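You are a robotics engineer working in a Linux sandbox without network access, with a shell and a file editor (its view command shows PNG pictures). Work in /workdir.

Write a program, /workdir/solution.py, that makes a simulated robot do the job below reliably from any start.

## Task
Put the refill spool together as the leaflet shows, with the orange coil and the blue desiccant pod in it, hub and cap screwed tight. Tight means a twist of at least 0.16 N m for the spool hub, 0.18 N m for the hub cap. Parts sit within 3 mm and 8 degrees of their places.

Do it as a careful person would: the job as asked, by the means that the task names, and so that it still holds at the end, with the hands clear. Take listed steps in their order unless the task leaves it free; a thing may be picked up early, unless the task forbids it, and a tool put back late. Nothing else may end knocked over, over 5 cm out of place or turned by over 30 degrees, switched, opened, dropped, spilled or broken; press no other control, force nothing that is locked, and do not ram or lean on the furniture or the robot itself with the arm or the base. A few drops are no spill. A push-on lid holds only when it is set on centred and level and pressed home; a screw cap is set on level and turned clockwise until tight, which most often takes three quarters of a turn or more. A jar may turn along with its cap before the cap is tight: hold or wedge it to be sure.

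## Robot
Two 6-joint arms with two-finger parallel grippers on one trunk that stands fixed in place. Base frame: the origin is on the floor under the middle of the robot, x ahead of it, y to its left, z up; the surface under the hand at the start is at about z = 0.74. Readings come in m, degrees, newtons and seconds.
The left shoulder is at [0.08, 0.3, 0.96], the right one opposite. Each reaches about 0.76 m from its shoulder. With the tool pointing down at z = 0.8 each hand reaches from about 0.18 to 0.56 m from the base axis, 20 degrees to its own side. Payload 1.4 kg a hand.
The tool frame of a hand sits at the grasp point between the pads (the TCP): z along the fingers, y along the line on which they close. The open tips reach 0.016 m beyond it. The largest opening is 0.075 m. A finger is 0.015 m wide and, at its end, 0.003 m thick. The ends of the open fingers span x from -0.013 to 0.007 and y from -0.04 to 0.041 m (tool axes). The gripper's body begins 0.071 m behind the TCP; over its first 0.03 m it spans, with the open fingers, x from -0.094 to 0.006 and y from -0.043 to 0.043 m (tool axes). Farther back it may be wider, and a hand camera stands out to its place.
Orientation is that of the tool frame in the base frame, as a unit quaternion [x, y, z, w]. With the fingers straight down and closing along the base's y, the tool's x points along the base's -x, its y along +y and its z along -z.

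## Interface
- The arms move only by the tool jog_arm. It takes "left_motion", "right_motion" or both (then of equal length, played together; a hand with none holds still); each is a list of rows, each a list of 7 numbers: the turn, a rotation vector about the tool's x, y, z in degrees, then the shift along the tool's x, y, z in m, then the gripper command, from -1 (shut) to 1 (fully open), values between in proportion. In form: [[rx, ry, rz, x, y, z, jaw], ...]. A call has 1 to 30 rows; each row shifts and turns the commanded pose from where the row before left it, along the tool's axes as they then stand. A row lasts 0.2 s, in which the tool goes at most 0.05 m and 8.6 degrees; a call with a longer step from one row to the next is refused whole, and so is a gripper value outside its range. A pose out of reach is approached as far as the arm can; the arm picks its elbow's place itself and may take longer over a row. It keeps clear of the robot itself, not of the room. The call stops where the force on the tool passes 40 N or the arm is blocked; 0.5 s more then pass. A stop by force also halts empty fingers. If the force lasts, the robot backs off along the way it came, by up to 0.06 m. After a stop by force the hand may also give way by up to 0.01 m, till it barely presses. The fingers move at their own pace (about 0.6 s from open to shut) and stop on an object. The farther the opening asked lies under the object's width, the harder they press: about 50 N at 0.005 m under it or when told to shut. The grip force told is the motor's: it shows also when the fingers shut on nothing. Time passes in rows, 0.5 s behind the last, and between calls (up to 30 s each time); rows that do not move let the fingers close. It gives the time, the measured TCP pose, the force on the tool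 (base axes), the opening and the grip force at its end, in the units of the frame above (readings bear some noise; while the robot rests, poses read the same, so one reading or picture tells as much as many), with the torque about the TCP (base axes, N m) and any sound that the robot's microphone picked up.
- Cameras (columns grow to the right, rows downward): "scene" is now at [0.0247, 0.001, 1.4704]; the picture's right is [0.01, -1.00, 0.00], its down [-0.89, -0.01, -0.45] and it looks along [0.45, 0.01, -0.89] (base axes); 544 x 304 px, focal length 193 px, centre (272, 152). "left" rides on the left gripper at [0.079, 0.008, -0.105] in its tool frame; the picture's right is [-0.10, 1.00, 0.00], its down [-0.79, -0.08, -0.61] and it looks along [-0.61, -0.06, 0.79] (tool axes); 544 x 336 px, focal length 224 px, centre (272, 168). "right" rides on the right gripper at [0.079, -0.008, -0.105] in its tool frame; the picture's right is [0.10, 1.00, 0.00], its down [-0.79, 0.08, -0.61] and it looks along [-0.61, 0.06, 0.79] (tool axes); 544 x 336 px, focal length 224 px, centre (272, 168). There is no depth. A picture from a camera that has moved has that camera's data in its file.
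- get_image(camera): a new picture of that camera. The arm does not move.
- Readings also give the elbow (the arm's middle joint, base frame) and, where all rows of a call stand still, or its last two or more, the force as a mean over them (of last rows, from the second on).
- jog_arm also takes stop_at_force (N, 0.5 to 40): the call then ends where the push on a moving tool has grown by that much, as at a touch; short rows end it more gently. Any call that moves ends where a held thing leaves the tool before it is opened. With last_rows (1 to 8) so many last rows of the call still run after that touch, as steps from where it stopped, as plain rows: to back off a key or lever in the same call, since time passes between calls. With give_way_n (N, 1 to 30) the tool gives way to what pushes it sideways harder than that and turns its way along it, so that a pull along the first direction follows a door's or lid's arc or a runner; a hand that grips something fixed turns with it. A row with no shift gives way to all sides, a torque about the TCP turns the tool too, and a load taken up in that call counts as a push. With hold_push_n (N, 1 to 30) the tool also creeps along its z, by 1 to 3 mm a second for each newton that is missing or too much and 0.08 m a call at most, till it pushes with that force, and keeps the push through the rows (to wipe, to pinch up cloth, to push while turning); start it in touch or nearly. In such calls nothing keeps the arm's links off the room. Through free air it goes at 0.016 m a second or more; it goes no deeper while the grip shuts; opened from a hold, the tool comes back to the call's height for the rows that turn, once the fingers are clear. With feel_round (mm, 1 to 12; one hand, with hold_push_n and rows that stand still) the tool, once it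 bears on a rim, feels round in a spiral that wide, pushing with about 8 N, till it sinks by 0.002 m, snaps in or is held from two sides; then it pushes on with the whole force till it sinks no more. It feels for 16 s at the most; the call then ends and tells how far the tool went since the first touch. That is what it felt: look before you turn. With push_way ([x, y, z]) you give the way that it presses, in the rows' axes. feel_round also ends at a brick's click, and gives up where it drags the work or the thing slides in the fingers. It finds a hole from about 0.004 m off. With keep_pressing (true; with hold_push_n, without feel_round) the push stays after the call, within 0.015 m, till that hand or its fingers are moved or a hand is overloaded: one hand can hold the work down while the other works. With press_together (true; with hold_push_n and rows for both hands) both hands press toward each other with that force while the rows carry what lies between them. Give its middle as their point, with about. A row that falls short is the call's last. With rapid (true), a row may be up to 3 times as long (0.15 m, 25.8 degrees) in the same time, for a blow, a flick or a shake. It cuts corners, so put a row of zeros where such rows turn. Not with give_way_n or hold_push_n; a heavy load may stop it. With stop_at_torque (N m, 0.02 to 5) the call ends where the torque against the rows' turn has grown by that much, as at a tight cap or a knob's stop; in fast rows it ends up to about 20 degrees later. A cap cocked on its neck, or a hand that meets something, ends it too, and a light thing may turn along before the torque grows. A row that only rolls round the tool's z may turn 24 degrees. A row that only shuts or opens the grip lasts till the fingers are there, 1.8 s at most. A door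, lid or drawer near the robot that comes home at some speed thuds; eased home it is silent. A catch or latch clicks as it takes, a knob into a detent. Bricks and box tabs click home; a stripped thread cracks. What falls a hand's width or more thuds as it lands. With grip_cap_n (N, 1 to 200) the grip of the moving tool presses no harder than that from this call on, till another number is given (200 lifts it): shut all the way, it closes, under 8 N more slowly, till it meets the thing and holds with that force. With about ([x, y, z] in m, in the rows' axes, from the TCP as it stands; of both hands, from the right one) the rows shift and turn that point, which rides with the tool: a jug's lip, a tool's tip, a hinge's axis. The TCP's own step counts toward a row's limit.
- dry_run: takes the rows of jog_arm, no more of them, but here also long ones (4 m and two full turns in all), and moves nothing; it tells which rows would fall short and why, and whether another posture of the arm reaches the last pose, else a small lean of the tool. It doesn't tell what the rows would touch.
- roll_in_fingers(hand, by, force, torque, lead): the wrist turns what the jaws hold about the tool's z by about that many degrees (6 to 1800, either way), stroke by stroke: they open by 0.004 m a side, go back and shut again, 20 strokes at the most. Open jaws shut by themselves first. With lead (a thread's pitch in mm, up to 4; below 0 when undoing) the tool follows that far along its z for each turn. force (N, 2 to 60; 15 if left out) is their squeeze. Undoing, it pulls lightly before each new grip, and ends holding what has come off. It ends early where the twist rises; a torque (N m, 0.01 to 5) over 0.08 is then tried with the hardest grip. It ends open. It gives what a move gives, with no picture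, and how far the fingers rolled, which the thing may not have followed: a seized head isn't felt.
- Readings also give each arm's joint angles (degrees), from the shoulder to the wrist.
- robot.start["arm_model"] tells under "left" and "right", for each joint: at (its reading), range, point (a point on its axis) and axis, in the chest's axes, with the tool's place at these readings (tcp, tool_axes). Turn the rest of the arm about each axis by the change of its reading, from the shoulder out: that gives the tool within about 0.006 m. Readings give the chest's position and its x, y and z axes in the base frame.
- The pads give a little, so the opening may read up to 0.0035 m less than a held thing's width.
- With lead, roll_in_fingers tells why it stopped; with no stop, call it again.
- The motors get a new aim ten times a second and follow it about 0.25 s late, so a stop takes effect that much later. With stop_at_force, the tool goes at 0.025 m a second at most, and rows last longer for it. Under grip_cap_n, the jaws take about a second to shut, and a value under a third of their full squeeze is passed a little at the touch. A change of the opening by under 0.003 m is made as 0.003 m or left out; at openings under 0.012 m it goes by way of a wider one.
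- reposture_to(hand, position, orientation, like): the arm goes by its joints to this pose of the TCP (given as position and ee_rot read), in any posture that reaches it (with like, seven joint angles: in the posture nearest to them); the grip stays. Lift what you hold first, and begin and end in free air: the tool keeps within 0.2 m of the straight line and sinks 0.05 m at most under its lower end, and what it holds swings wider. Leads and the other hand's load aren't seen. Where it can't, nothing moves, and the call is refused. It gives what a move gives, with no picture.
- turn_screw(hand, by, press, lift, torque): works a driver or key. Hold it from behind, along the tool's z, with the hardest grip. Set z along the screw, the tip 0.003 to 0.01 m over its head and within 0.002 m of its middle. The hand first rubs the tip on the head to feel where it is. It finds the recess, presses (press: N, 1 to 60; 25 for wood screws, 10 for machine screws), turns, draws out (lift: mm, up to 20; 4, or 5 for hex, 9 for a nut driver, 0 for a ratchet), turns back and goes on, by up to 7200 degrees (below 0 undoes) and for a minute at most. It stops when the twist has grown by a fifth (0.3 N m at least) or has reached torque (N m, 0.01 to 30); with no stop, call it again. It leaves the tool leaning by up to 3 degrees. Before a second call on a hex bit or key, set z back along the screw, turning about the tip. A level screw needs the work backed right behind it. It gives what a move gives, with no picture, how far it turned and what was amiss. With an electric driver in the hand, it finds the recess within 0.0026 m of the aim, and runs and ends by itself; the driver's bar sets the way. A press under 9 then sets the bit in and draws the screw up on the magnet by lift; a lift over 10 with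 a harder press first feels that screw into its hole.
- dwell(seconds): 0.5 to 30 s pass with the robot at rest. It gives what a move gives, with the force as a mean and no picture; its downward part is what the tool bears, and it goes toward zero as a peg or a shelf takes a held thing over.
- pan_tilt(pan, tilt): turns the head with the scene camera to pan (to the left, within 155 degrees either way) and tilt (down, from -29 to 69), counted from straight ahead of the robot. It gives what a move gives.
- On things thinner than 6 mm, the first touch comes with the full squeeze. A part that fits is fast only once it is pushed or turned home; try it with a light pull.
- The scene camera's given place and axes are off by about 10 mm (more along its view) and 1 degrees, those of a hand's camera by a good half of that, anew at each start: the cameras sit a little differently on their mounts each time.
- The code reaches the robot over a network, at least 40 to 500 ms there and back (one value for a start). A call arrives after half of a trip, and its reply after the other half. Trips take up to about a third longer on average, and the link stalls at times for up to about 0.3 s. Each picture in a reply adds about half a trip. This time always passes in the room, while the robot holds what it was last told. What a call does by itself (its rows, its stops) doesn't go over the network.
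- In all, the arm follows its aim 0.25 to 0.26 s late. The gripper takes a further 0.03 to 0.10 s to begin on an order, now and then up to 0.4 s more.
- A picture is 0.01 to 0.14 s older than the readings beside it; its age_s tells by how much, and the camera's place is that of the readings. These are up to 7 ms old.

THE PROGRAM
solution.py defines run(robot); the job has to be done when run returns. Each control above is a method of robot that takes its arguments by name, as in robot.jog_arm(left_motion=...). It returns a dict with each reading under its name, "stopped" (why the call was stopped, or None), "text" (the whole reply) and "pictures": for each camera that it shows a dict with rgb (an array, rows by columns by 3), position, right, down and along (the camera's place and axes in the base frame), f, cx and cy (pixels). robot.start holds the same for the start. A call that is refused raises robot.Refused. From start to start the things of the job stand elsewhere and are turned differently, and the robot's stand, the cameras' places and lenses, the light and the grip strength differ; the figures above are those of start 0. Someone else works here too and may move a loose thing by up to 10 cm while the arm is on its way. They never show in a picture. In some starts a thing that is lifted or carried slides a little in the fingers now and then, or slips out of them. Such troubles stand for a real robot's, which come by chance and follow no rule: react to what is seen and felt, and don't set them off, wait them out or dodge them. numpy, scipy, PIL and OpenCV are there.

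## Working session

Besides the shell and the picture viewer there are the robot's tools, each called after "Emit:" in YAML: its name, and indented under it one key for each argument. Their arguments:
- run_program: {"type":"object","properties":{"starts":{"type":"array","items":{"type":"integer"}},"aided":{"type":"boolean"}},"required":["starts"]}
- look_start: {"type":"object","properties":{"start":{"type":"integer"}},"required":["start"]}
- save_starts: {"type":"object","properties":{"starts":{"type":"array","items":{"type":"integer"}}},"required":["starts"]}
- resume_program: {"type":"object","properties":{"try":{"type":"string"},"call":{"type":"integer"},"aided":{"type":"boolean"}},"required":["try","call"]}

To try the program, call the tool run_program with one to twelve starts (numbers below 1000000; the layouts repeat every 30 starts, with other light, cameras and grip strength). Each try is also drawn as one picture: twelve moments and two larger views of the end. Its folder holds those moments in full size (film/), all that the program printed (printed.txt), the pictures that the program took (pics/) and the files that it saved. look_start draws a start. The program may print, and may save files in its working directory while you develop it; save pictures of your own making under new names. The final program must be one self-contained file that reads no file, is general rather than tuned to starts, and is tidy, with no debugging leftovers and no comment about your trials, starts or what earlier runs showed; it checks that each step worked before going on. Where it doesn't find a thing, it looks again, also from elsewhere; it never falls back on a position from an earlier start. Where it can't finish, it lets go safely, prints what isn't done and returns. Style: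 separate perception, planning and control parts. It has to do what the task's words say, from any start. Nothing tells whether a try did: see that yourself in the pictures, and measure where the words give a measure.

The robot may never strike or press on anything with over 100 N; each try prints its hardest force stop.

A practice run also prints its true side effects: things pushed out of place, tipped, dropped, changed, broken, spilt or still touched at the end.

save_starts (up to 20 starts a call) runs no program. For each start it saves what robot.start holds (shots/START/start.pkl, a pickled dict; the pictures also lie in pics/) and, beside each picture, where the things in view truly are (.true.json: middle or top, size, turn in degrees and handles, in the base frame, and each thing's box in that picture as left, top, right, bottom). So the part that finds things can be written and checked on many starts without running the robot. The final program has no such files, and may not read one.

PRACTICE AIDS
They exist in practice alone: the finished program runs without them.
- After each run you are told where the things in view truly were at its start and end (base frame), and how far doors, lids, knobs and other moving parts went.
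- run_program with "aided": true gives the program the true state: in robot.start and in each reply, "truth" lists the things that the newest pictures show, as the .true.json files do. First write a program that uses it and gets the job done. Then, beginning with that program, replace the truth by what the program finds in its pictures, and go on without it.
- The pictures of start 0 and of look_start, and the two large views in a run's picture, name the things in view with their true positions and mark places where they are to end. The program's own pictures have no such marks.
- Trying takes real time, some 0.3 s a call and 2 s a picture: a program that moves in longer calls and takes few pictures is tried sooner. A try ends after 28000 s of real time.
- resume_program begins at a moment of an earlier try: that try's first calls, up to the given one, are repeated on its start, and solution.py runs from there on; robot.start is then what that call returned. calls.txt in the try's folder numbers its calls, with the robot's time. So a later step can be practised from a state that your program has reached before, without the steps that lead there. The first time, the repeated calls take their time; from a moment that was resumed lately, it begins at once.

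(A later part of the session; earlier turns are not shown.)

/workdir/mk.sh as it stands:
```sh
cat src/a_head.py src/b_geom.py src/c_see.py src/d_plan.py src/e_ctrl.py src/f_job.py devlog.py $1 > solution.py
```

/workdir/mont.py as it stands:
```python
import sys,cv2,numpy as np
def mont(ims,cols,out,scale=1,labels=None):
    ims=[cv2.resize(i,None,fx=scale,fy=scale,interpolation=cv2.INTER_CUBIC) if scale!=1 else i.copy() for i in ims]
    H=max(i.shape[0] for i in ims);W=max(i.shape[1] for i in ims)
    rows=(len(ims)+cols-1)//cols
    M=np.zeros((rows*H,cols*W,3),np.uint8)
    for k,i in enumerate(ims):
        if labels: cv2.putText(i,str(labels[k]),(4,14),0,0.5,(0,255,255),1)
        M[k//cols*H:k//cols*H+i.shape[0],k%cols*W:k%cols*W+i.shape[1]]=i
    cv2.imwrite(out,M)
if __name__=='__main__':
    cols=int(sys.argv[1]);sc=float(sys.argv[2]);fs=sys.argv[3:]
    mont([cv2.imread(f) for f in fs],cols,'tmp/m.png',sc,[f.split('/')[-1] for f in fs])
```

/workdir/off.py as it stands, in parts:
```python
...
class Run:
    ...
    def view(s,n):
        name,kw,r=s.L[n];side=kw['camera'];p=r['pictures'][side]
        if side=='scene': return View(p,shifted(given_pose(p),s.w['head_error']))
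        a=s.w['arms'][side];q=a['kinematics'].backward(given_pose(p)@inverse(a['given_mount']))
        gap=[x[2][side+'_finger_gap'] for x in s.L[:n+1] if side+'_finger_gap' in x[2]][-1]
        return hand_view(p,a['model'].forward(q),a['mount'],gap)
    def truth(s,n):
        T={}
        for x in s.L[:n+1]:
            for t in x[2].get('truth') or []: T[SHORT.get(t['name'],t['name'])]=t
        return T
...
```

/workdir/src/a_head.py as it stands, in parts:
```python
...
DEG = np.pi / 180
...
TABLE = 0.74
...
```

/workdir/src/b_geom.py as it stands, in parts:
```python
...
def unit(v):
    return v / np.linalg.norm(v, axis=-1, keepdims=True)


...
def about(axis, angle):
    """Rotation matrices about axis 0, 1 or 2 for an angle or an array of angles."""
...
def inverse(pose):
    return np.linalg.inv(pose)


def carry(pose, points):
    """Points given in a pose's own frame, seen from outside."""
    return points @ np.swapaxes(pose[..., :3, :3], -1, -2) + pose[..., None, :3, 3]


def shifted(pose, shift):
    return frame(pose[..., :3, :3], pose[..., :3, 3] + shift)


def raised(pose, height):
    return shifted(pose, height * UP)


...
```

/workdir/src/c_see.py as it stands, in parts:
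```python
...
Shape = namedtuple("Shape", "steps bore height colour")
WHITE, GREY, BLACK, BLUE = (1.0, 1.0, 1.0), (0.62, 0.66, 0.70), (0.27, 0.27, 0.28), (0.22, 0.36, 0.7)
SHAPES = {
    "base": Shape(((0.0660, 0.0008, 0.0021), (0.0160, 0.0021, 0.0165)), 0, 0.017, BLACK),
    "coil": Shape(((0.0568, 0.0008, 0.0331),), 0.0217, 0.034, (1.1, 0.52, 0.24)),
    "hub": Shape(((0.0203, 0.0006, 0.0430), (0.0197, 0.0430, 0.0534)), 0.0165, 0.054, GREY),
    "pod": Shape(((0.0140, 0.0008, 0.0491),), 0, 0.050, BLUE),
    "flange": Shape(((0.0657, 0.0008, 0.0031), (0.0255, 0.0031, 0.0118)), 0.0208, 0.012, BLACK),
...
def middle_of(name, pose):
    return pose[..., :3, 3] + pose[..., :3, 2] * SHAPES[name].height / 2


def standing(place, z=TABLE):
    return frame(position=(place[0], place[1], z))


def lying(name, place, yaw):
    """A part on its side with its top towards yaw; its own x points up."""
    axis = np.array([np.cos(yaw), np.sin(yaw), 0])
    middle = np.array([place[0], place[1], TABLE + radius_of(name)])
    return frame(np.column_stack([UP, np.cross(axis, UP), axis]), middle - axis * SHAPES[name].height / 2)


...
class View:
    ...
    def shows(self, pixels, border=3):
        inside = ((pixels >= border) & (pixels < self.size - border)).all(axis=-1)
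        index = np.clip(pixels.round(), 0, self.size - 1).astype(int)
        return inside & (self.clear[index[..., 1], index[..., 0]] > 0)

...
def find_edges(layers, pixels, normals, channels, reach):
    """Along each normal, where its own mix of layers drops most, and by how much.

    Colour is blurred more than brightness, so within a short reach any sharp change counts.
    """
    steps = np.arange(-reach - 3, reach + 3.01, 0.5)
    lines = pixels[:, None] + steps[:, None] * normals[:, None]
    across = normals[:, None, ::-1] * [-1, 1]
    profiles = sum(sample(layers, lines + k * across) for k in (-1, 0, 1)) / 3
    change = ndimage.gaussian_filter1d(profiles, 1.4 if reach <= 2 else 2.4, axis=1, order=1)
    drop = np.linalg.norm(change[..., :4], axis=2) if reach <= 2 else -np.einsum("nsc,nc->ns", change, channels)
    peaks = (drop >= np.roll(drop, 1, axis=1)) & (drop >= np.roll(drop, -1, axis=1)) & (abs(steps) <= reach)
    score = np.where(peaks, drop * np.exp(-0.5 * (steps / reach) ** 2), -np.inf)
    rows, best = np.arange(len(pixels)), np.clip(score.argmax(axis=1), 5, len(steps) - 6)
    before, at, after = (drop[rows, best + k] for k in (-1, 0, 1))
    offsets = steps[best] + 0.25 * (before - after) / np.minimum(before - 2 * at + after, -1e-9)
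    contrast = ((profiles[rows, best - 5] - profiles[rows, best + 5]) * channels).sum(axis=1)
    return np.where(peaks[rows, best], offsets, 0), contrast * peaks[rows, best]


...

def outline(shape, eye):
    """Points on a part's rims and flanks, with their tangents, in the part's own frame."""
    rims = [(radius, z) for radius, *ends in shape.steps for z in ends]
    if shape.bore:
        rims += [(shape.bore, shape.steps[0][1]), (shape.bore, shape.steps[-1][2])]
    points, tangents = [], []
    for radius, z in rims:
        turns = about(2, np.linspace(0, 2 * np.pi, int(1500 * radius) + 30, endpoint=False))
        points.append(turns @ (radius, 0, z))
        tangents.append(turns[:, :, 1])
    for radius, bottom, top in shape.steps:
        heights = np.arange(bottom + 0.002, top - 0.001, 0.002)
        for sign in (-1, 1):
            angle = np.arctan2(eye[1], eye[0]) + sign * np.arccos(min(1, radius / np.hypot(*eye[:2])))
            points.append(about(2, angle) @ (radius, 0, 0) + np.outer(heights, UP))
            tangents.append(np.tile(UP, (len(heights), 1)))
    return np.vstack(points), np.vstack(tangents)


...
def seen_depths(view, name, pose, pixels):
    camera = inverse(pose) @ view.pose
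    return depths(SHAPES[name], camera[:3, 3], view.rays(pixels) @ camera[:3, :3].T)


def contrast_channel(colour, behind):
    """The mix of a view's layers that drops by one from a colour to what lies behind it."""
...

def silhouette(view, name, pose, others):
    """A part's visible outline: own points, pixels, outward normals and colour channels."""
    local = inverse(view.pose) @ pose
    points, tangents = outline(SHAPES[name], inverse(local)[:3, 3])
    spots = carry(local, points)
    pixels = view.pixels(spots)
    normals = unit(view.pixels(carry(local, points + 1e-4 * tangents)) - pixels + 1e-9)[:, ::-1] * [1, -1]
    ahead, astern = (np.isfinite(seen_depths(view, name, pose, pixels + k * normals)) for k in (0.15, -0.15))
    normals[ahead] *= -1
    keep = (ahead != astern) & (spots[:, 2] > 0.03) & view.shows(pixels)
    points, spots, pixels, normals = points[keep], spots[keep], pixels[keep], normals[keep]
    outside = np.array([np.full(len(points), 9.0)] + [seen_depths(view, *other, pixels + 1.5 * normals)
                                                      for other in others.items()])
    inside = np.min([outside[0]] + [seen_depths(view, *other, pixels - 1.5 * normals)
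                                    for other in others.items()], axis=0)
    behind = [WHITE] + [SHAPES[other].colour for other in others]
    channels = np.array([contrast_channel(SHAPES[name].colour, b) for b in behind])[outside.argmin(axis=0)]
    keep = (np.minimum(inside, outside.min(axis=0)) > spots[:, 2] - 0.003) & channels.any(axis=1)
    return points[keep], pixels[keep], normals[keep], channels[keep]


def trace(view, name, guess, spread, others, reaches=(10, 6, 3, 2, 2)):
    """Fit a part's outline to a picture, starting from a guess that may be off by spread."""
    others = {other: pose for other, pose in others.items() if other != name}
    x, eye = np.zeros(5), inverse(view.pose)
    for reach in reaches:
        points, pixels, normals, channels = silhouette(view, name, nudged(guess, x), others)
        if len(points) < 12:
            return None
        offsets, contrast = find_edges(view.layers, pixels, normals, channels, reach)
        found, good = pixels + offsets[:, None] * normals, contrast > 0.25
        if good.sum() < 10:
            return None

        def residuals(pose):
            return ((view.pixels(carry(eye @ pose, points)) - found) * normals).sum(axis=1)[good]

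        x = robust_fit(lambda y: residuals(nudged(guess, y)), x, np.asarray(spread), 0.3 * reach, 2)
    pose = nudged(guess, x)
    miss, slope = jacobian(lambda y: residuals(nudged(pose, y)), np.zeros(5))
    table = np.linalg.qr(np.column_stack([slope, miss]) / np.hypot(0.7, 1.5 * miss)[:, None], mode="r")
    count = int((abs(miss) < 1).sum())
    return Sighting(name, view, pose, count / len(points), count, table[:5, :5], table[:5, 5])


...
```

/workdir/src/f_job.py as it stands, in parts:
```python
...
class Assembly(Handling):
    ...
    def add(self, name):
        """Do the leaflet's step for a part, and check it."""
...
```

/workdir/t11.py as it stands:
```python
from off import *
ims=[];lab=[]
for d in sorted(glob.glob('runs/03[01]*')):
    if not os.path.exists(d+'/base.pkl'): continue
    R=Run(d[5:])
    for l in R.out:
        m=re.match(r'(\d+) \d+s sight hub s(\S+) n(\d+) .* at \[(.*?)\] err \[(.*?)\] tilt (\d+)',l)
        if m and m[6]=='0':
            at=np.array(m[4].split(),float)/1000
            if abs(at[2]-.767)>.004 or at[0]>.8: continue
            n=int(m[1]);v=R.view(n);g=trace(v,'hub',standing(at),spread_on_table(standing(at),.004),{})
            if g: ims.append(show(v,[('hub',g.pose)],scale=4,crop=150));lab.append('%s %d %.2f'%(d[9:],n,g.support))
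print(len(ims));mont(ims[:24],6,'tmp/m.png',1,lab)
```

View /workdir/tmp/m.png

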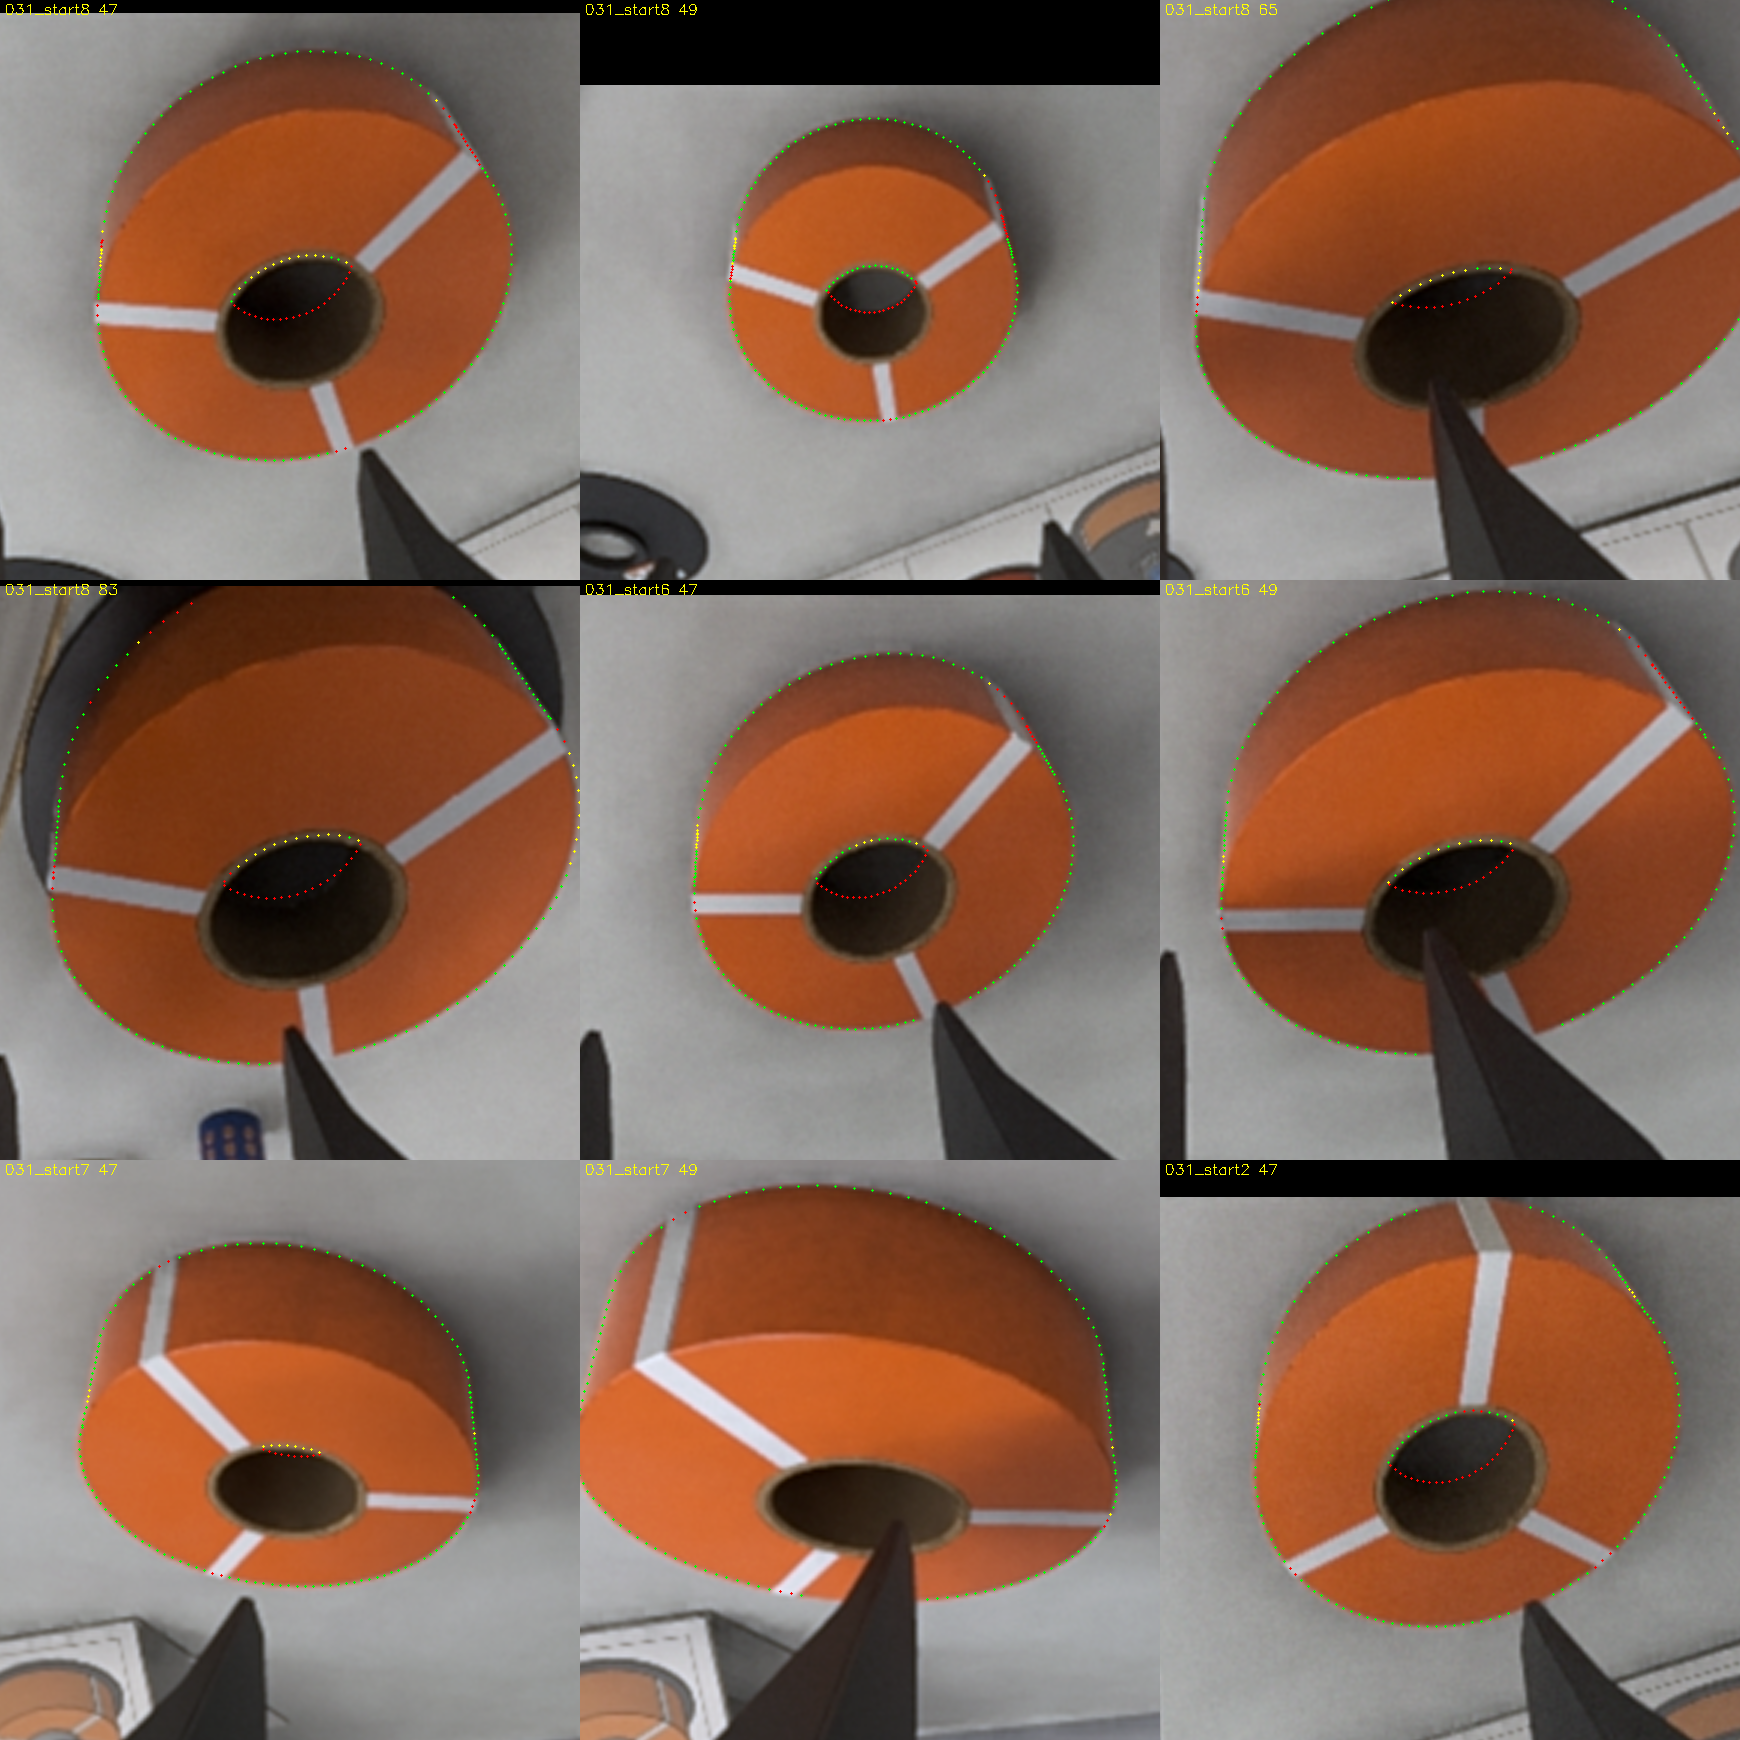

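```bash
cd /workdir && cat > t13.py <<'EOF'
from off import *
def cases(pattern='runs/03[01]*'):
    out=[]
    for d in sorted(glob.glob(pattern)):
        if not os.path.exists(d+'/base.pkl') or not os.path.exists(d+'/log.pkl'): continue
        R=Run(d[5:]);seen=set()
        for l in R.out:
            m=re.match(r'(\d+) \d+s (sight|hold) (\w+) .*s(\d\S+) n(\d+) .* at \[(.*?)\] err \[(.*?)\] tilt (\d+)',l)
            if not m or (m[1],m[3]) in seen: continue
            n,name=int(m[1]),m[3];at=np.array(m[6].split(),float)/1000;err=np.array(m[7].split(),float)/1000
            if np.abs(err).max()>.012 or float(m[4])<.45 or 6<int(m[8])<85: continue
            seen.add((m[1],m[3]));T=R.truth(n);e=err*[1,1,0]
            def pose(k):
                t=T[k];c=np.array(t['centre'])+e
                if t['tilt']>80: 
                    p=lying(k,c,t['yaw']*DEG);return shifted(p,c-middle_of(k,p))
                return standing(c,c[2]-SHAPES[k].height/2)
            if T[name]['tilt']>80: continue
            out.append((d[9:],n,m[2],name,R.view(n),pose(name),{k:pose(k) for k in SHAPES if k in T and k!=name and (T[k]['tilt']<10)}))
    return out
def evaluate(C,names=SHAPES,verbose=True):
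    res={}
    for d,n,kind,name,v,p,others in C:
        if name not in names: continue
        g=trace(v,name,p,(.004,.004,.004,2*DEG,2*DEG),others,(5,3,2,2))
        ctx='held' if kind=='hold' else 'stack' if p[2,3]>TABLE+.0025 or (name=='base' and 'coil' in others and np.linalg.norm((others['coil']-p)[:2,3])<.01) else 'table'
        res.setdefault((name,ctx),[]).append((g.support,(middle_of(name,g.pose)-middle_of(name,p))[2]*1000,g.count) if g else (0,np.nan,0))
    for k,r in sorted(res.items()):
        r=np.array(r)
        if verbose: print(k,len(r),'support',np.percentile(r[:,0],[5,25,50]),'dz %.1f +- %.1f'%(np.nanmedian(r[:,1]),np.nanstd(r[:,1])),'n',np.median(r[:,2]))
    return res
if __name__=='__main__':
    C=cases();evaluate(C)
EOF
python3 t13.py
```

```text
('base', 'held') 2 support [0.98 0.99 0.99] dz 1.3 +- 0.3 n 108.5
('base', 'stack') 101 support [0.88 0.96 0.98] dz 1.1 +- 0.5 n 43.0
('base', 'table') 13 support [1. 1. 1.] dz 0.7 +- 0.4 n 143.0
('cap', 'held') 20 support [0.87 0.9  0.98] dz 0.4 +- 1.4 n 55.5
('cap', 'stack') 41 support [0.87 0.93 0.97] dz 3.3 +- 1.9 n 85.0
('cap', 'table') 11 support [0.98 0.99 1.  ] dz -0.8 +- 1.1 n 89.0
('coil', 'held') 11 support [0.74 0.76 0.82] dz 1.8 +- 0.6 n 105.0
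('coil', 'stack') 78 support [0.49 0.88 0.92] dz 0.6 +- 0.9 n 113.0
('coil', 'table') 21 support [0.7  0.71 0.74] dz 0.7 +- 0.5 n 132.0
('flange', 'held') 12 support [0.63 0.77 0.97] dz 1.0 +- 0.4 n 148.5
('flange', 'stack') 56 support [0.78 0.91 0.96] dz 1.0 +- 0.4 n 87.0
('flange', 'table') 14 support [0.87 0.89 0.92] dz 0.8 +- 0.4 n 174.5
('hub', 'held') 13 support [0.7  0.73 0.82] dz 0.3 +- 0.9 n 68.0
('hub', 'stack') 52 support [0.55 0.65 0.71] dz 0.4 +- 1.1 n 37.0
('hub', 'table') 19 support [0.54 0.58 0.73] dz -2.1 +- 4.0 n 83.0
('pod', 'held') 14 support [0.73 0.79 0.86] dz 0.4 +- 0.9 n 65.0
('pod', 'table') 14 support [0.84 0.97 1.  ] dz -1.0 +- 1.4 n 100.5
```

```bash
cd /workdir && python3 - <<'EOF'
s=open('src/c_see.py').read()
s=s.replace('''"base": Shape(((0.0660, 0.0008, 0.0021), (0.0160, 0.0021, 0.0165)), 0, 0.017, BLACK),''','''"base": Shape(((0.0660, 0.0008, 0.0021), (0.0195, 0.0021, 0.0078), (0.0153, 0.0078, 0.0165)), 0, 0.017, BLACK),''')
s=s.replace('''    drop = np.linalg.norm(change[..., :4], axis=2) if reach <= 2 else -np.einsum("nsc,nc->ns", change, channels)
''','''    if reach <= 2:
        drop = np.linalg.norm(change * ((channels != 0) & (np.arange(channels.shape[1]) < 4))[:, None], axis=2)
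    else:
        drop = -np.einsum("nsc,nc->ns", change, channels)
''')
s=s.replace('''    if shape.bore:
        rims += [(shape.bore, shape.steps[0][1]), (shape.bore, shape.steps[-1][2])]
    points, tangents = [], []
    for radius, z in rims:
        turns = about(2, np.linspace(0, 2 * np.pi, int(1500 * radius) + 30, endpoint=False))
        points.append(turns @ (radius, 0, z))
        tangents.append(turns[:, :, 1])
''','''    if shape.bore > shape.height:
        rims += [(shape.bore, shape.steps[0][1]), (shape.bore, shape.steps[-1][2])]
    points, tangents = (list(lines) for lines in zip(*(ring(*rim) for rim in rims)))
''')
s=s.replace('''def outline(shape, eye):''','''def ring(radius, z):
    """Points on a circle about the z axis, and their tangents."""
    turns = about(2, np.linspace(0, 2 * np.pi, int(1500 * radius) + 30, endpoint=False))
    return turns @ (radius, 0, z), turns[:, :, 1]


def outline(shape, eye):''')
a=s.index('def silhouette(');b=s.index('def trace(')
s=s[:a]+'''def mouth(shape, eye):
    """The rim of a part's bore at the end that faces the eye, with tangents; none if it is seen edge on."""
    z = shape.steps[-1][2] if eye[2] > 0 else shape.steps[0][1]
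    points, tangents = ring(shape.bore, z)
    shown = np.full(len(points), not -0.5 < (eye[2] - np.clip(eye[2], 0, shape.height)) / np.hypot(*eye[:2]) < 0.5)
    return points[shown], np.sign(eye[2]) * tangents[shown]


def silhouette(view, name, pose, others):
    """A part's visible edges: own points, pixels, outward normals and colour channels.

    These are its outline and, for the hub, which is hard to tell from the table, its dark mouth.
    """
    local, shape = inverse(view.pose) @ pose, SHAPES[name]
    eye = inverse(local)[:3, 3]
    lines = [outline(shape, eye)] + [mouth(shape, eye)] * (name == "hub")
    points, tangents = (np.vstack(part) for part in zip(*lines))
    dark = np.arange(len(points)) >= len(lines[0][0])
    spots = carry(local, points)
    pixels = view.pixels(spots)
    normals = unit(view.pixels(carry(local, points + 1e-4 * tangents)) - pixels + 1e-9)[:, ::-1] * [1, -1]
    ahead, astern = (np.isfinite(seen_depths(view, name, pose, pixels + k * normals)) for k in (0.15, -0.15))
    normals[ahead & ~dark] *= -1
    keep = ((ahead != astern) | dark) & (spots[:, 2] > 0.03) & view.shows(pixels)
    points, spots, pixels, normals, dark = (values[keep] for values in (points, spots, pixels, normals, dark))
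    outside, inside = (np.array([np.full(len(points), 9.0)] + [seen_depths(view, *other, pixels + k * normals)
                                                               for other in others.items()]) for k in (1.5, -1.5))
    behind = [WHITE] + [SHAPES[other].colour for other in others] + [BLACK]
    channels = np.array([contrast_channel(shape.colour, b) for b in behind])[np.where(dark, -1, outside.argmin(axis=0))]
    keep = (np.minimum(inside, outside).min(axis=0) > spots[:, 2] - 0.003) & channels.any(axis=1)
    return points[keep], pixels[keep], normals[keep], channels[keep]


'''+s[b:]
open('src/c_see.py','w').write(s)
EOF
python3 t13.py; python3 t11.py
```

```text
('base', 'held') 2 support [0.98 0.99 0.99] dz 1.3 +- 0.3 n 108.5
('base', 'stack') 101 support [0.89 0.96 0.99] dz 1.1 +- 0.5 n 43.0
('base', 'table') 13 support [1. 1. 1.] dz 0.7 +- 0.4 n 143.0
('cap', 'held') 20 support [0.84 0.89 0.98] dz 0.6 +- 1.1 n 55.5
('cap', 'stack') 41 support [0.87 0.91 0.95] dz 2.5 +- 1.4 n 84.0
('cap', 'table') 11 support [0.94 0.96 0.98] dz -0.4 +- 1.1 n 87.0
('coil', 'held') 11 support [0.81 0.84 0.91] dz 2.0 +- 0.6 n 104.0
('coil', 'stack') 78 support [0.43 0.91 0.96] dz 1.1 +- 0.6 n 101.0
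('coil', 'table') 21 support [0.79 0.83 0.84] dz 1.1 +- 0.5 n 124.0
('flange', 'held') 12 support [0.63 0.77 0.97] dz 1.0 +- 0.4 n 147.5
('flange', 'stack') 56 support [0.79 0.89 0.96] dz 0.9 +- 0.4 n 86.5
('flange', 'table') 14 support [0.86 0.89 0.92] dz 0.8 +- 0.4 n 174.5
('hub', 'held') 13 support [0.7  0.8  0.82] dz 0.1 +- 0.9 n 93.0
('hub', 'stack') 52 support [0.71 0.76 0.81] dz 0.1 +- 1.0 n 73.0
('hub', 'table') 19 support [0.72 0.76 0.81] dz -3.1 +- 2.8 n 130.0
('pod', 'held') 14 support [0.7  0.76 0.88] dz 0.7 +- 0.9 n 66.0
('pod', 'table') 14 support [0.85 0.97 1.  ] dz -0.1 +- 1.3 n 100.5
19
```

View /workdir/tmp/m.png

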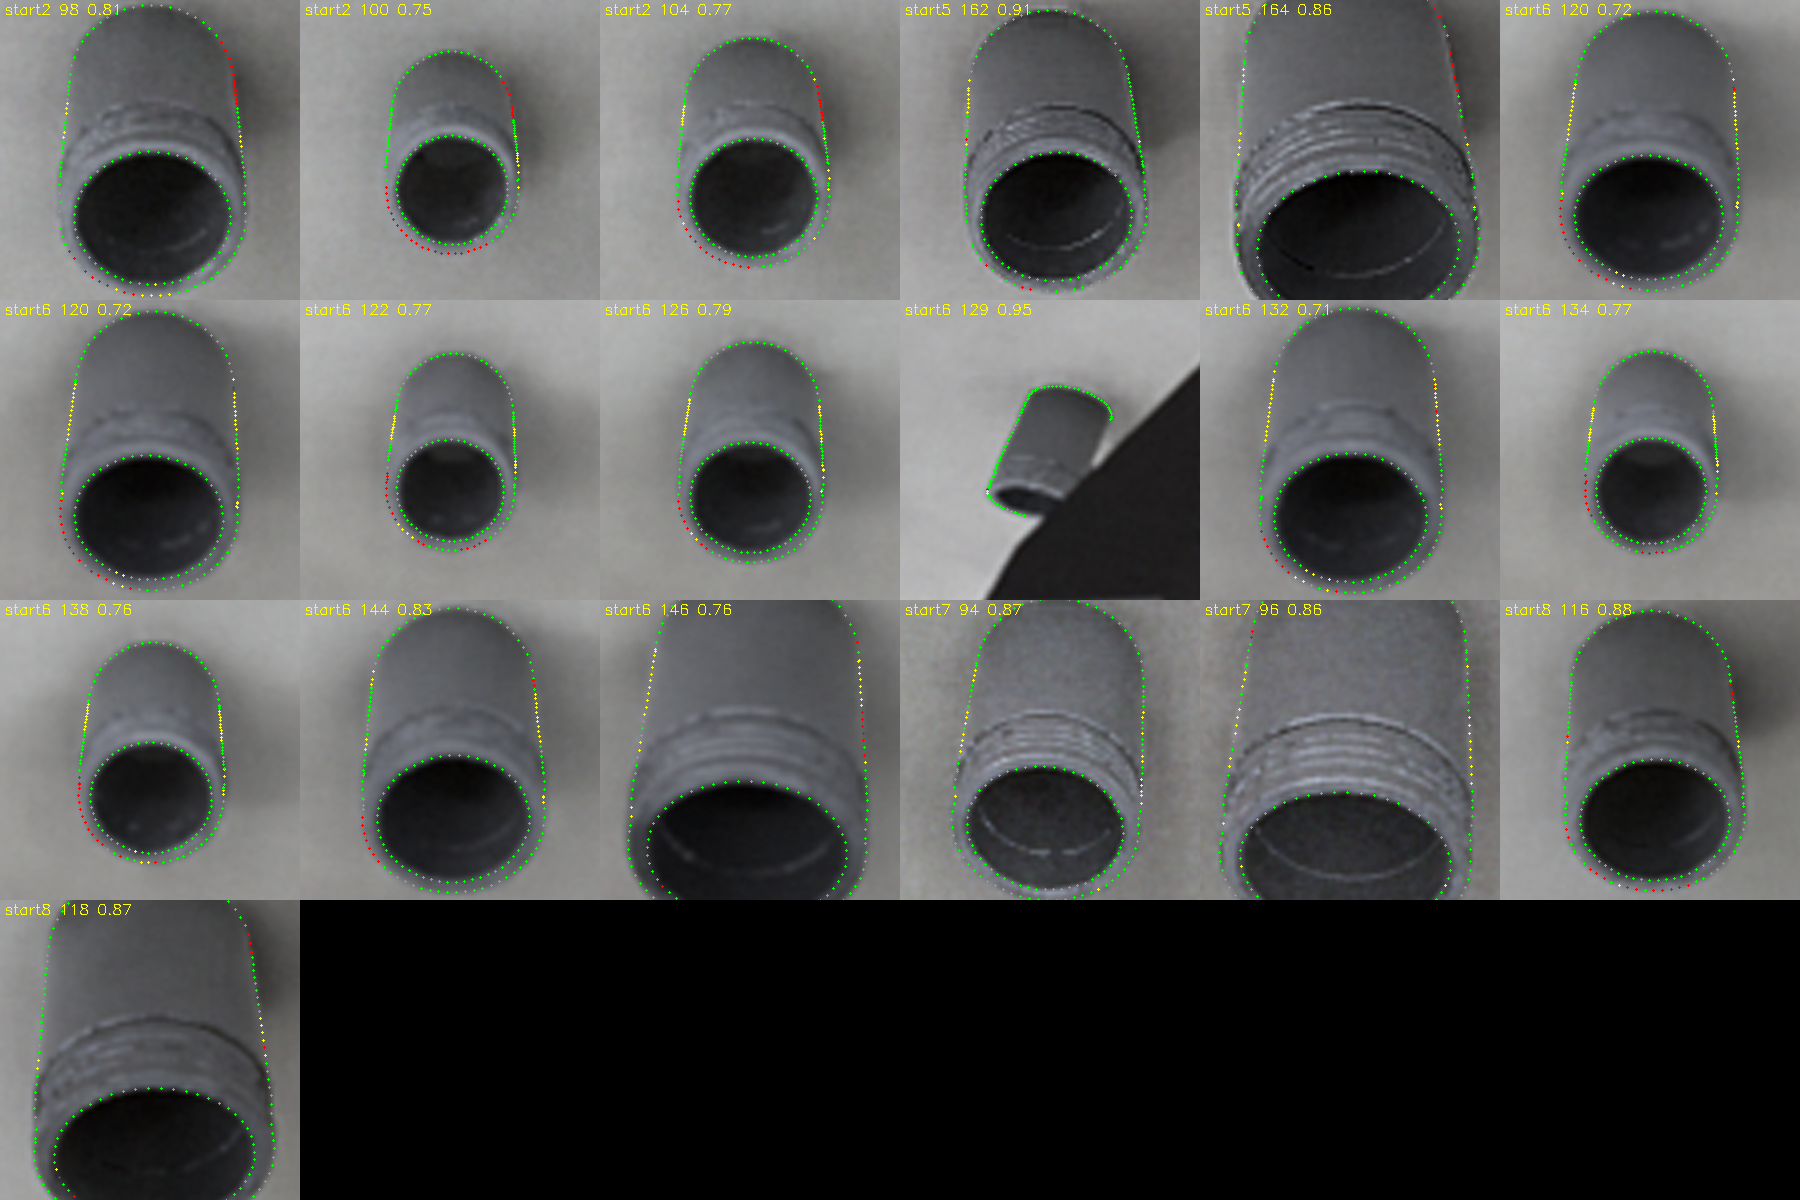

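```bash
cd /workdir && cat > t14.py <<'EOF'
from t13 import *
C=cases()
def profile(name):
    rows={}
    for d,n,kind,nm,v,p,others in C:
        if nm!=name: continue
        p=raised(p,0.0008)
        g=trace(v,name,p,(.004,.004,.0003,.3*DEG,.3*DEG) if kind!='hold' else (.004,.004,.001,2*DEG,2*DEG),others,(5,3,2,2))
        if not g or g.support<.55: continue
        pts,px,nr,ch=silhouette(v,name,g.pose,others);off,con=find_edges(v.layers,px,nr,ch,2)
        dist=np.linalg.norm(carry(g.pose,pts)-v.pose[:3,3],axis=1)
        ctx='held' if kind=='hold' else 'stack' if p[2,3]>TABLE+.0035 else 'table'
        for q,o,c,r in zip(pts,off,con,dist):
            if c>.25: rows.setdefault((round(np.hypot(*q[:2])*1000,1),round(q[2]*1000/4)*4 if abs(q[2]-np.array([z for s in SHAPES[name].steps for z in s[1:]])).min()>1e-6 else round(q[2]*1000,1)+.01),{}).setdefault(ctx,[]).append((o*r/v.focal*1000,o))
    for k in sorted(rows): print(name,k,'  '.join('%s n%d %.2fmm %.2fpx'%(c,len(x),*np.median(x,axis=0)) for c,x in sorted(rows[k].items()) if len(x)>8))
for name in sys.argv[1:]: profile(name)
EOF
python3 t14.py hub cap pod coil
```

```text
hub (np.float64(16.5), np.float64(53.41)) held n381 0.07mm 0.13px  stack n2062 0.14mm 0.21px  table n906 0.49mm 0.53px
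hub (np.float64(19.7), 44) 
hub (np.float64(19.7), 48) stack n119 0.24mm 0.32px  table n16 0.36mm 0.39px
hub (np.float64(19.7), 52) stack n95 0.19mm 0.23px  table n28 0.37mm 0.44px
hub (np.float64(19.7), np.float64(53.41)) held n268 0.09mm 0.16px  stack n1204 -0.14mm -0.18px  table n467 -0.17mm -0.19px
hub (np.float64(20.3), np.float64(0.61)) held n229 0.02mm 0.04px  table n524 -0.02mm -0.02px
hub (np.float64(20.3), 4) held n37 -0.34mm -0.48px  table n58 -1.28mm -1.11px
hub (np.float64(20.3), 8) held n38 -0.15mm -0.22px  table n63 -1.29mm -1.11px
hub (np.float64(20.3), 12) held n39 -0.12mm -0.17px  table n64 -1.15mm -1.14px
hub (np.float64(20.3), 16) held n38 -0.20mm -0.29px  table n67 -1.11mm -1.10px
hub (np.float64(20.3), 20) held n37 -0.13mm -0.19px  stack n31 1.09mm 1.10px  table n70 -1.04mm -1.03px
hub (np.float64(20.3), 24) held n32 -0.06mm -0.09px  stack n19 1.34mm 1.24px  table n69 -0.90mm -1.06px
hub (np.float64(20.3), 28) held n32 -0.04mm -0.07px  stack n19 1.25mm 1.20px  table n67 -1.02mm -1.02px
hub (np.float64(20.3), 32) held n20 -0.00mm -0.00px  stack n17 -0.07mm -0.08px  table n69 -0.81mm -0.86px
hub (np.float64(20.3), 36) stack n60 -0.10mm -0.12px  table n72 -0.27mm -0.32px
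hub (np.float64(20.3), 40) stack n151 0.01mm 0.01px  table n72 0.08mm 0.08px
hub (np.float64(20.3), np.float64(43.01)) held n37 -0.04mm -0.08px  stack n330 -0.06mm -0.07px  table n126 0.11mm 0.11px
cap (np.float64(24.9), np.float64(0.81)) held n601 -0.02mm -0.03px  stack n1243 0.03mm 0.05px  table n343 -0.07mm -0.09px
cap (np.float64(24.9), 4) held n58 0.22mm 0.30px  stack n162 0.29mm 0.39px  table n43 0.18mm 0.22px
cap (np.float64(24.9), 8) held n35 0.36mm 0.53px  stack n160 0.39mm 0.57px  table n44 -0.12mm -0.13px
cap (np.float64(24.9), 12) held n17 0.32mm 0.46px  stack n151 0.35mm 0.44px  table n44 -0.35mm -0.41px
cap (np.float64(24.9), 16) held n12 0.24mm 0.34px  stack n152 0.25mm 0.36px  table n44 0.04mm 0.05px
cap (np.float64(24.9), 20) stack n76 0.26mm 0.38px  table n22 0.02mm 0.04px
cap (np.float64(24.9), np.float64(20.41)) held n454 -0.02mm -0.02px  stack n1571 0.10mm 0.13px  table n441 -0.13mm -0.14px
pod (np.float64(14.0), np.float64(0.81)) held n263 0.04mm 0.05px  table n365 0.05mm 0.05px
pod (np.float64(14.0), 4) held n56 0.15mm 0.20px  table n56 -0.25mm -0.25px
pod (np.float64(14.0), 8) held n56 -0.27mm -0.34px  table n56 -0.45mm -0.41px
pod (np.float64(14.0), 12) held n56 -0.15mm -0.20px  table n56 -0.45mm -0.41px
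pod (np.float64(14.0), 16) held n56 -0.23mm -0.32px  table n56 -0.53mm -0.49px
pod (np.float64(14.0), 20) held n56 -0.01mm -0.01px  table n56 -0.41mm -0.41px
pod (np.float64(14.0), 24) held n56 -0.11mm -0.16px  table n56 -0.48mm -0.54px
pod (np.float64(14.0), 28) held n56 0.16mm 0.23px  table n56 -0.46mm -0.47px
pod (np.float64(14.0), 32) held n43 0.01mm 0.02px  table n56 -0.49mm -0.53px
pod (np.float64(14.0), 36) held n19 0.05mm 0.06px  table n56 -0.21mm -0.21px
pod (np.float64(14.0), 40) table n56 0.04mm 0.04px
pod (np.float64(14.0), 44) table n56 0.12mm 0.14px
pod (np.float64(14.0), 48) table n28 0.25mm 0.29px
pod (np.float64(14.0), np.float64(49.11)) held n220 0.01mm 0.01px  table n412 0.07mm 0.07px
coil (np.float64(56.8), np.float64(0.81)) held n434 0.02mm 0.04px  stack n1907 -0.01mm -0.02px  table n813 0.05mm 0.05px
coil (np.float64(56.8), 4) held n40 -0.05mm -0.07px  stack n200 0.17mm 0.20px  table n59 0.02mm 0.02px
coil (np.float64(56.8), 8) held n37 -0.13mm -0.21px  stack n205 0.16mm 0.18px  table n59 -0.02mm -0.02px
coil (np.float64(56.8), 12) held n33 -0.08mm -0.13px  stack n206 0.13mm 0.17px  table n63 -0.36mm -0.30px
coil (np.float64(56.8), 16) held n31 -0.08mm -0.13px  stack n207 0.12mm 0.14px  table n69 -0.42mm -0.59px
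coil (np.float64(56.8), 20) held n26 -0.13mm -0.20px  stack n208 0.10mm 0.14px  table n76 -0.71mm -0.79px
coil (np.float64(56.8), 24) held n19 -0.10mm -0.19px  stack n209 0.09mm 0.11px  table n58 -0.53mm -0.63px
coil (np.float64(56.8), 28) held n20 -0.33mm -0.52px  stack n210 0.07mm 0.08px  table n55 -0.31mm -0.33px
coil (np.float64(56.8), 32) held n11 -0.16mm -0.28px  stack n104 0.01mm 0.02px  table n34 -0.11mm -0.12px
coil (np.float64(56.8), np.float64(33.11)) held n521 0.01mm 0.02px  stack n3260 0.01mm 0.01px  table n1394 0.04mm 0.04px
```

```bash
cd /workdir && awk '$1>=455 && $1<=600' runs/031_start6/out.txt | grep -E " run | tight |grip|TROUBLE" | cut -c1-150 | head -70
```

```text
461 1061s grip cap [-0.65 -0.21  0.48] 0.049 57.1
465 1067s run 74 0.1033 50.5784 cap [366.  31. 801.] y75.0 t0 base [366.  31. 748.] y-84.0 t0
466 1070s run 48 0.1141 50.5666 cap [366.  31. 800.] y50.0 t0 base [366.  31. 748.] y-84.0 t0
467 1073s run 25 0.3108 50.4073 cap [366.  31. 800.] y27.0 t0 base [366.  31. 748.] y-85.0 t0
473 1081s tight 0.2648 cap [366.  31. 800.] y25.0 t0 base [366.  31. 748.] y-85.0 t0
474 1082s tight 0.3654 cap [366.  31. 800.] y22.0 t0 base [366.  31. 748.] y-85.0 t0
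475 1084s tight 0.3677 cap [366.  31. 800.] y18.0 t0 base [366.  31. 748.] y-85.0 t0
484 1105s TROUBLE the cap does not sit in its place
500 1140s grip cap [-0.52  1.61 -1.67] 0.049 57.3
504 1146s TROUBLE the spool is not where it was
520 1187s TROUBLE the spool is not to be found
526 1200s TROUBLE the spool is not to be found
538 1227s grip cap [-0.35  0.9  -0.61] 0.049 57.0
542 1234s run 68 0.3099 49.9926 cap [414. 168. 800.] y15.0 t0 base [414. 168. 748.] y-89.0 t0
543 1236s run 42 0.3444 49.9287 cap [414. 168. 800.] y-10.0 t0 base [414. 168. 748.] y-114.0 t0
544 1239s run 18 0.3474 50.0759 cap [412. 167. 800.] y-35.0 t0 base [412. 167. 748.] y-139.0 t0
545 1242s run -7 0.3498 49.9977 cap [410. 168. 800.] y-60.0 t0 base [410. 168. 748.] y-163.0 t0
546 1245s run -31 0.4109 50.0614 cap [412. 167. 800.] y-85.0 t0 base [412. 167. 748.] y172.0 t0
547 1247s run -57 0.4106 50.0864 cap [414. 169. 800.] y-110.0 t0 base [414. 169. 748.] y147.0 t0
548 1250s run -83 0.3299 49.901 cap [415. 170. 800.] y-135.0 t0 base [415. 170. 748.] y122.0 t0
549 1252s run -89 0.322 50.0084 cap [412. 171. 800.] y-141.0 t0 base [412. 171. 748.] y116.0 t0
561 1274s grip cap [-0.28 -0.12 -0.81] 0.049 57.0
565 1281s run 68 0.3263 49.6485 cap [409. 171. 800.] y-164.0 t0 base [409. 171. 748.] y94.0 t0
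566 1284s run 43 0.3795 49.6416 cap [409. 170. 800.] y172.0 t0 base [409. 170. 748.] y69.0 t0
567 1286s run 18 0.3652 50.0441 cap [409. 167. 800.] y146.0 t0 base [409. 167. 748.] y44.0 t0
568 1289s run -6 0.3431 49.7501 cap [407. 167. 800.] y121.0 t0 base [407. 167. 748.] y19.0 t0
569 1292s run -31 0.3982 49.7319 cap [409. 166. 800.] y96.0 t0 base [409. 166. 748.] y-6.0 t0
570 1294s run -56 0.3584 49.4212 cap [407. 167. 800.] y71.0 t0 base [407. 167. 748.] y-31.0 t0
571 1297s run -82 0.4283 49.6859 cap [407. 168. 800.] y46.0 t0 base [407. 168. 748.] y-56.0 t0
572 1298s run -88 0.3333 49.6422 cap [407. 169. 800.] y41.0 t0 base [407. 169. 748.] y-61.0 t0
583 1319s grip cap [ 0.5   0.29 -1.17] 0.049 56.7
587 1326s run 69 0.3144 50.255 cap [405. 169. 800.] y18.0 t0 base [405. 169. 748.] y-84.0 t0
588 1329s run 44 0.3296 50.3064 cap [404. 168. 800.] y-7.0 t0 base [404. 168. 748.] y-109.0 t0
589 1331s run 19 0.3261 49.9552 cap [403. 167. 800.] y-32.0 t0 base [403. 167. 748.] y-134.0 t0
590 1334s run -5 0.3752 50.1609 cap [403. 165. 800.] y-57.0 t0 base [403. 165. 748.] y-158.0 t0
591 1337s run -30 0.3652 50.1771 cap [404. 165. 800.] y-82.0 t0 base [404. 165. 748.] y177.0 t0
592 1339s run -56 0.3253 50.0108 cap [404. 166. 800.] y-107.0 t0 base [404. 166. 748.] y152.0 t0
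593 1342s run -82 0.33 50.1904 cap [402. 167. 800.] y-132.0 t0 base [402. 167. 748.] y127.0 t0
594 1344s run -87 0.3143 50.2402 cap [402. 167. 800.] y-137.0 t0 base [402. 167. 748.] y122.0 t0
```

```bash
cd /workdir && cat > twists.py <<'EOF'
import glob,re,sys,numpy as np
for d in sorted(glob.glob('runs/%s*'%sys.argv[1])):
    run=[];t=[];yaw=[];byaw=[]
    for l in open(d+'/out.txt'):
        w=l.split()
        if len(w)<4: continue
        if w[2] in('run','tight'):
            (run if w[2]=='run' else t).append(float(w[4] if w[2]=='run' else w[3]))
            y=re.findall(r'y(-?\d+\.0)',l)
            if len(y)==2: yaw.append(float(y[0]));byaw.append(float(y[1]))
        if w[2] in('DONE','TROUBLE') and run:
            u=lambda a:np.degrees(np.unwrap(np.radians(a)))
            print(d[5:],w[2],w[3],'idle',np.percentile(run[:-1] or run,[10,50,90]).round(2),'last',run[-1],'tight',np.round(t,2),'turned %.0f base %.0f'%(u(yaw)[-1]-u(yaw)[0],u(byaw)[-1]-u(byaw)[0]) if yaw else '');run=[];t=[];yaw=[];byaw=[]
EOF
python3 twists.py 03[01]
```

```text
031_start5 DONE hub idle [0.06 0.1  0.13] last 0.2775 tight [0.13 0.19 0.23 0.27 0.48] turned -702 base -6
031_start5 DONE cap idle [-0.03  0.05  0.11] last 0.1439 tight [ 0.02  0.08 -0.01  0.07  0.11  0.17  0.12  0.2   0.19  0.27  0.28  0.31] turned -711 base -7
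031_start6 DONE hub idle [0.08 0.1  0.12] last 0.1995 tight [0.16 0.21 0.21 0.23 0.27 0.55] turned -700 base -5
031_start6 TROUBLE the idle [0.07 0.1  0.12] last 0.3108 tight [0.26 0.37 0.37] turned -713 base -2
031_start6 TROUBLE the idle [0.28 0.33 0.37] last 0.2446 tight [] turned -1827 base -1821
031_start7 DONE hub idle [0.04 0.07 0.12] last 0.2211 tight [0.21 0.25 0.23 0.51] turned -699 base -3
031_start7 DONE cap idle [0.02 0.06 0.1 ] last 0.3212 tight [0.32 0.41] turned -721 base -10
031_start8 DONE hub idle [0.05 0.07 0.1 ] last 0.3011 tight [0.22 0.27 0.43] turned -700 base -5
031_start8 DONE cap idle [0.05 0.07 0.09] last 0.2559 tight [0.2  0.29 0.33 0.38] turned -713 base -2
```

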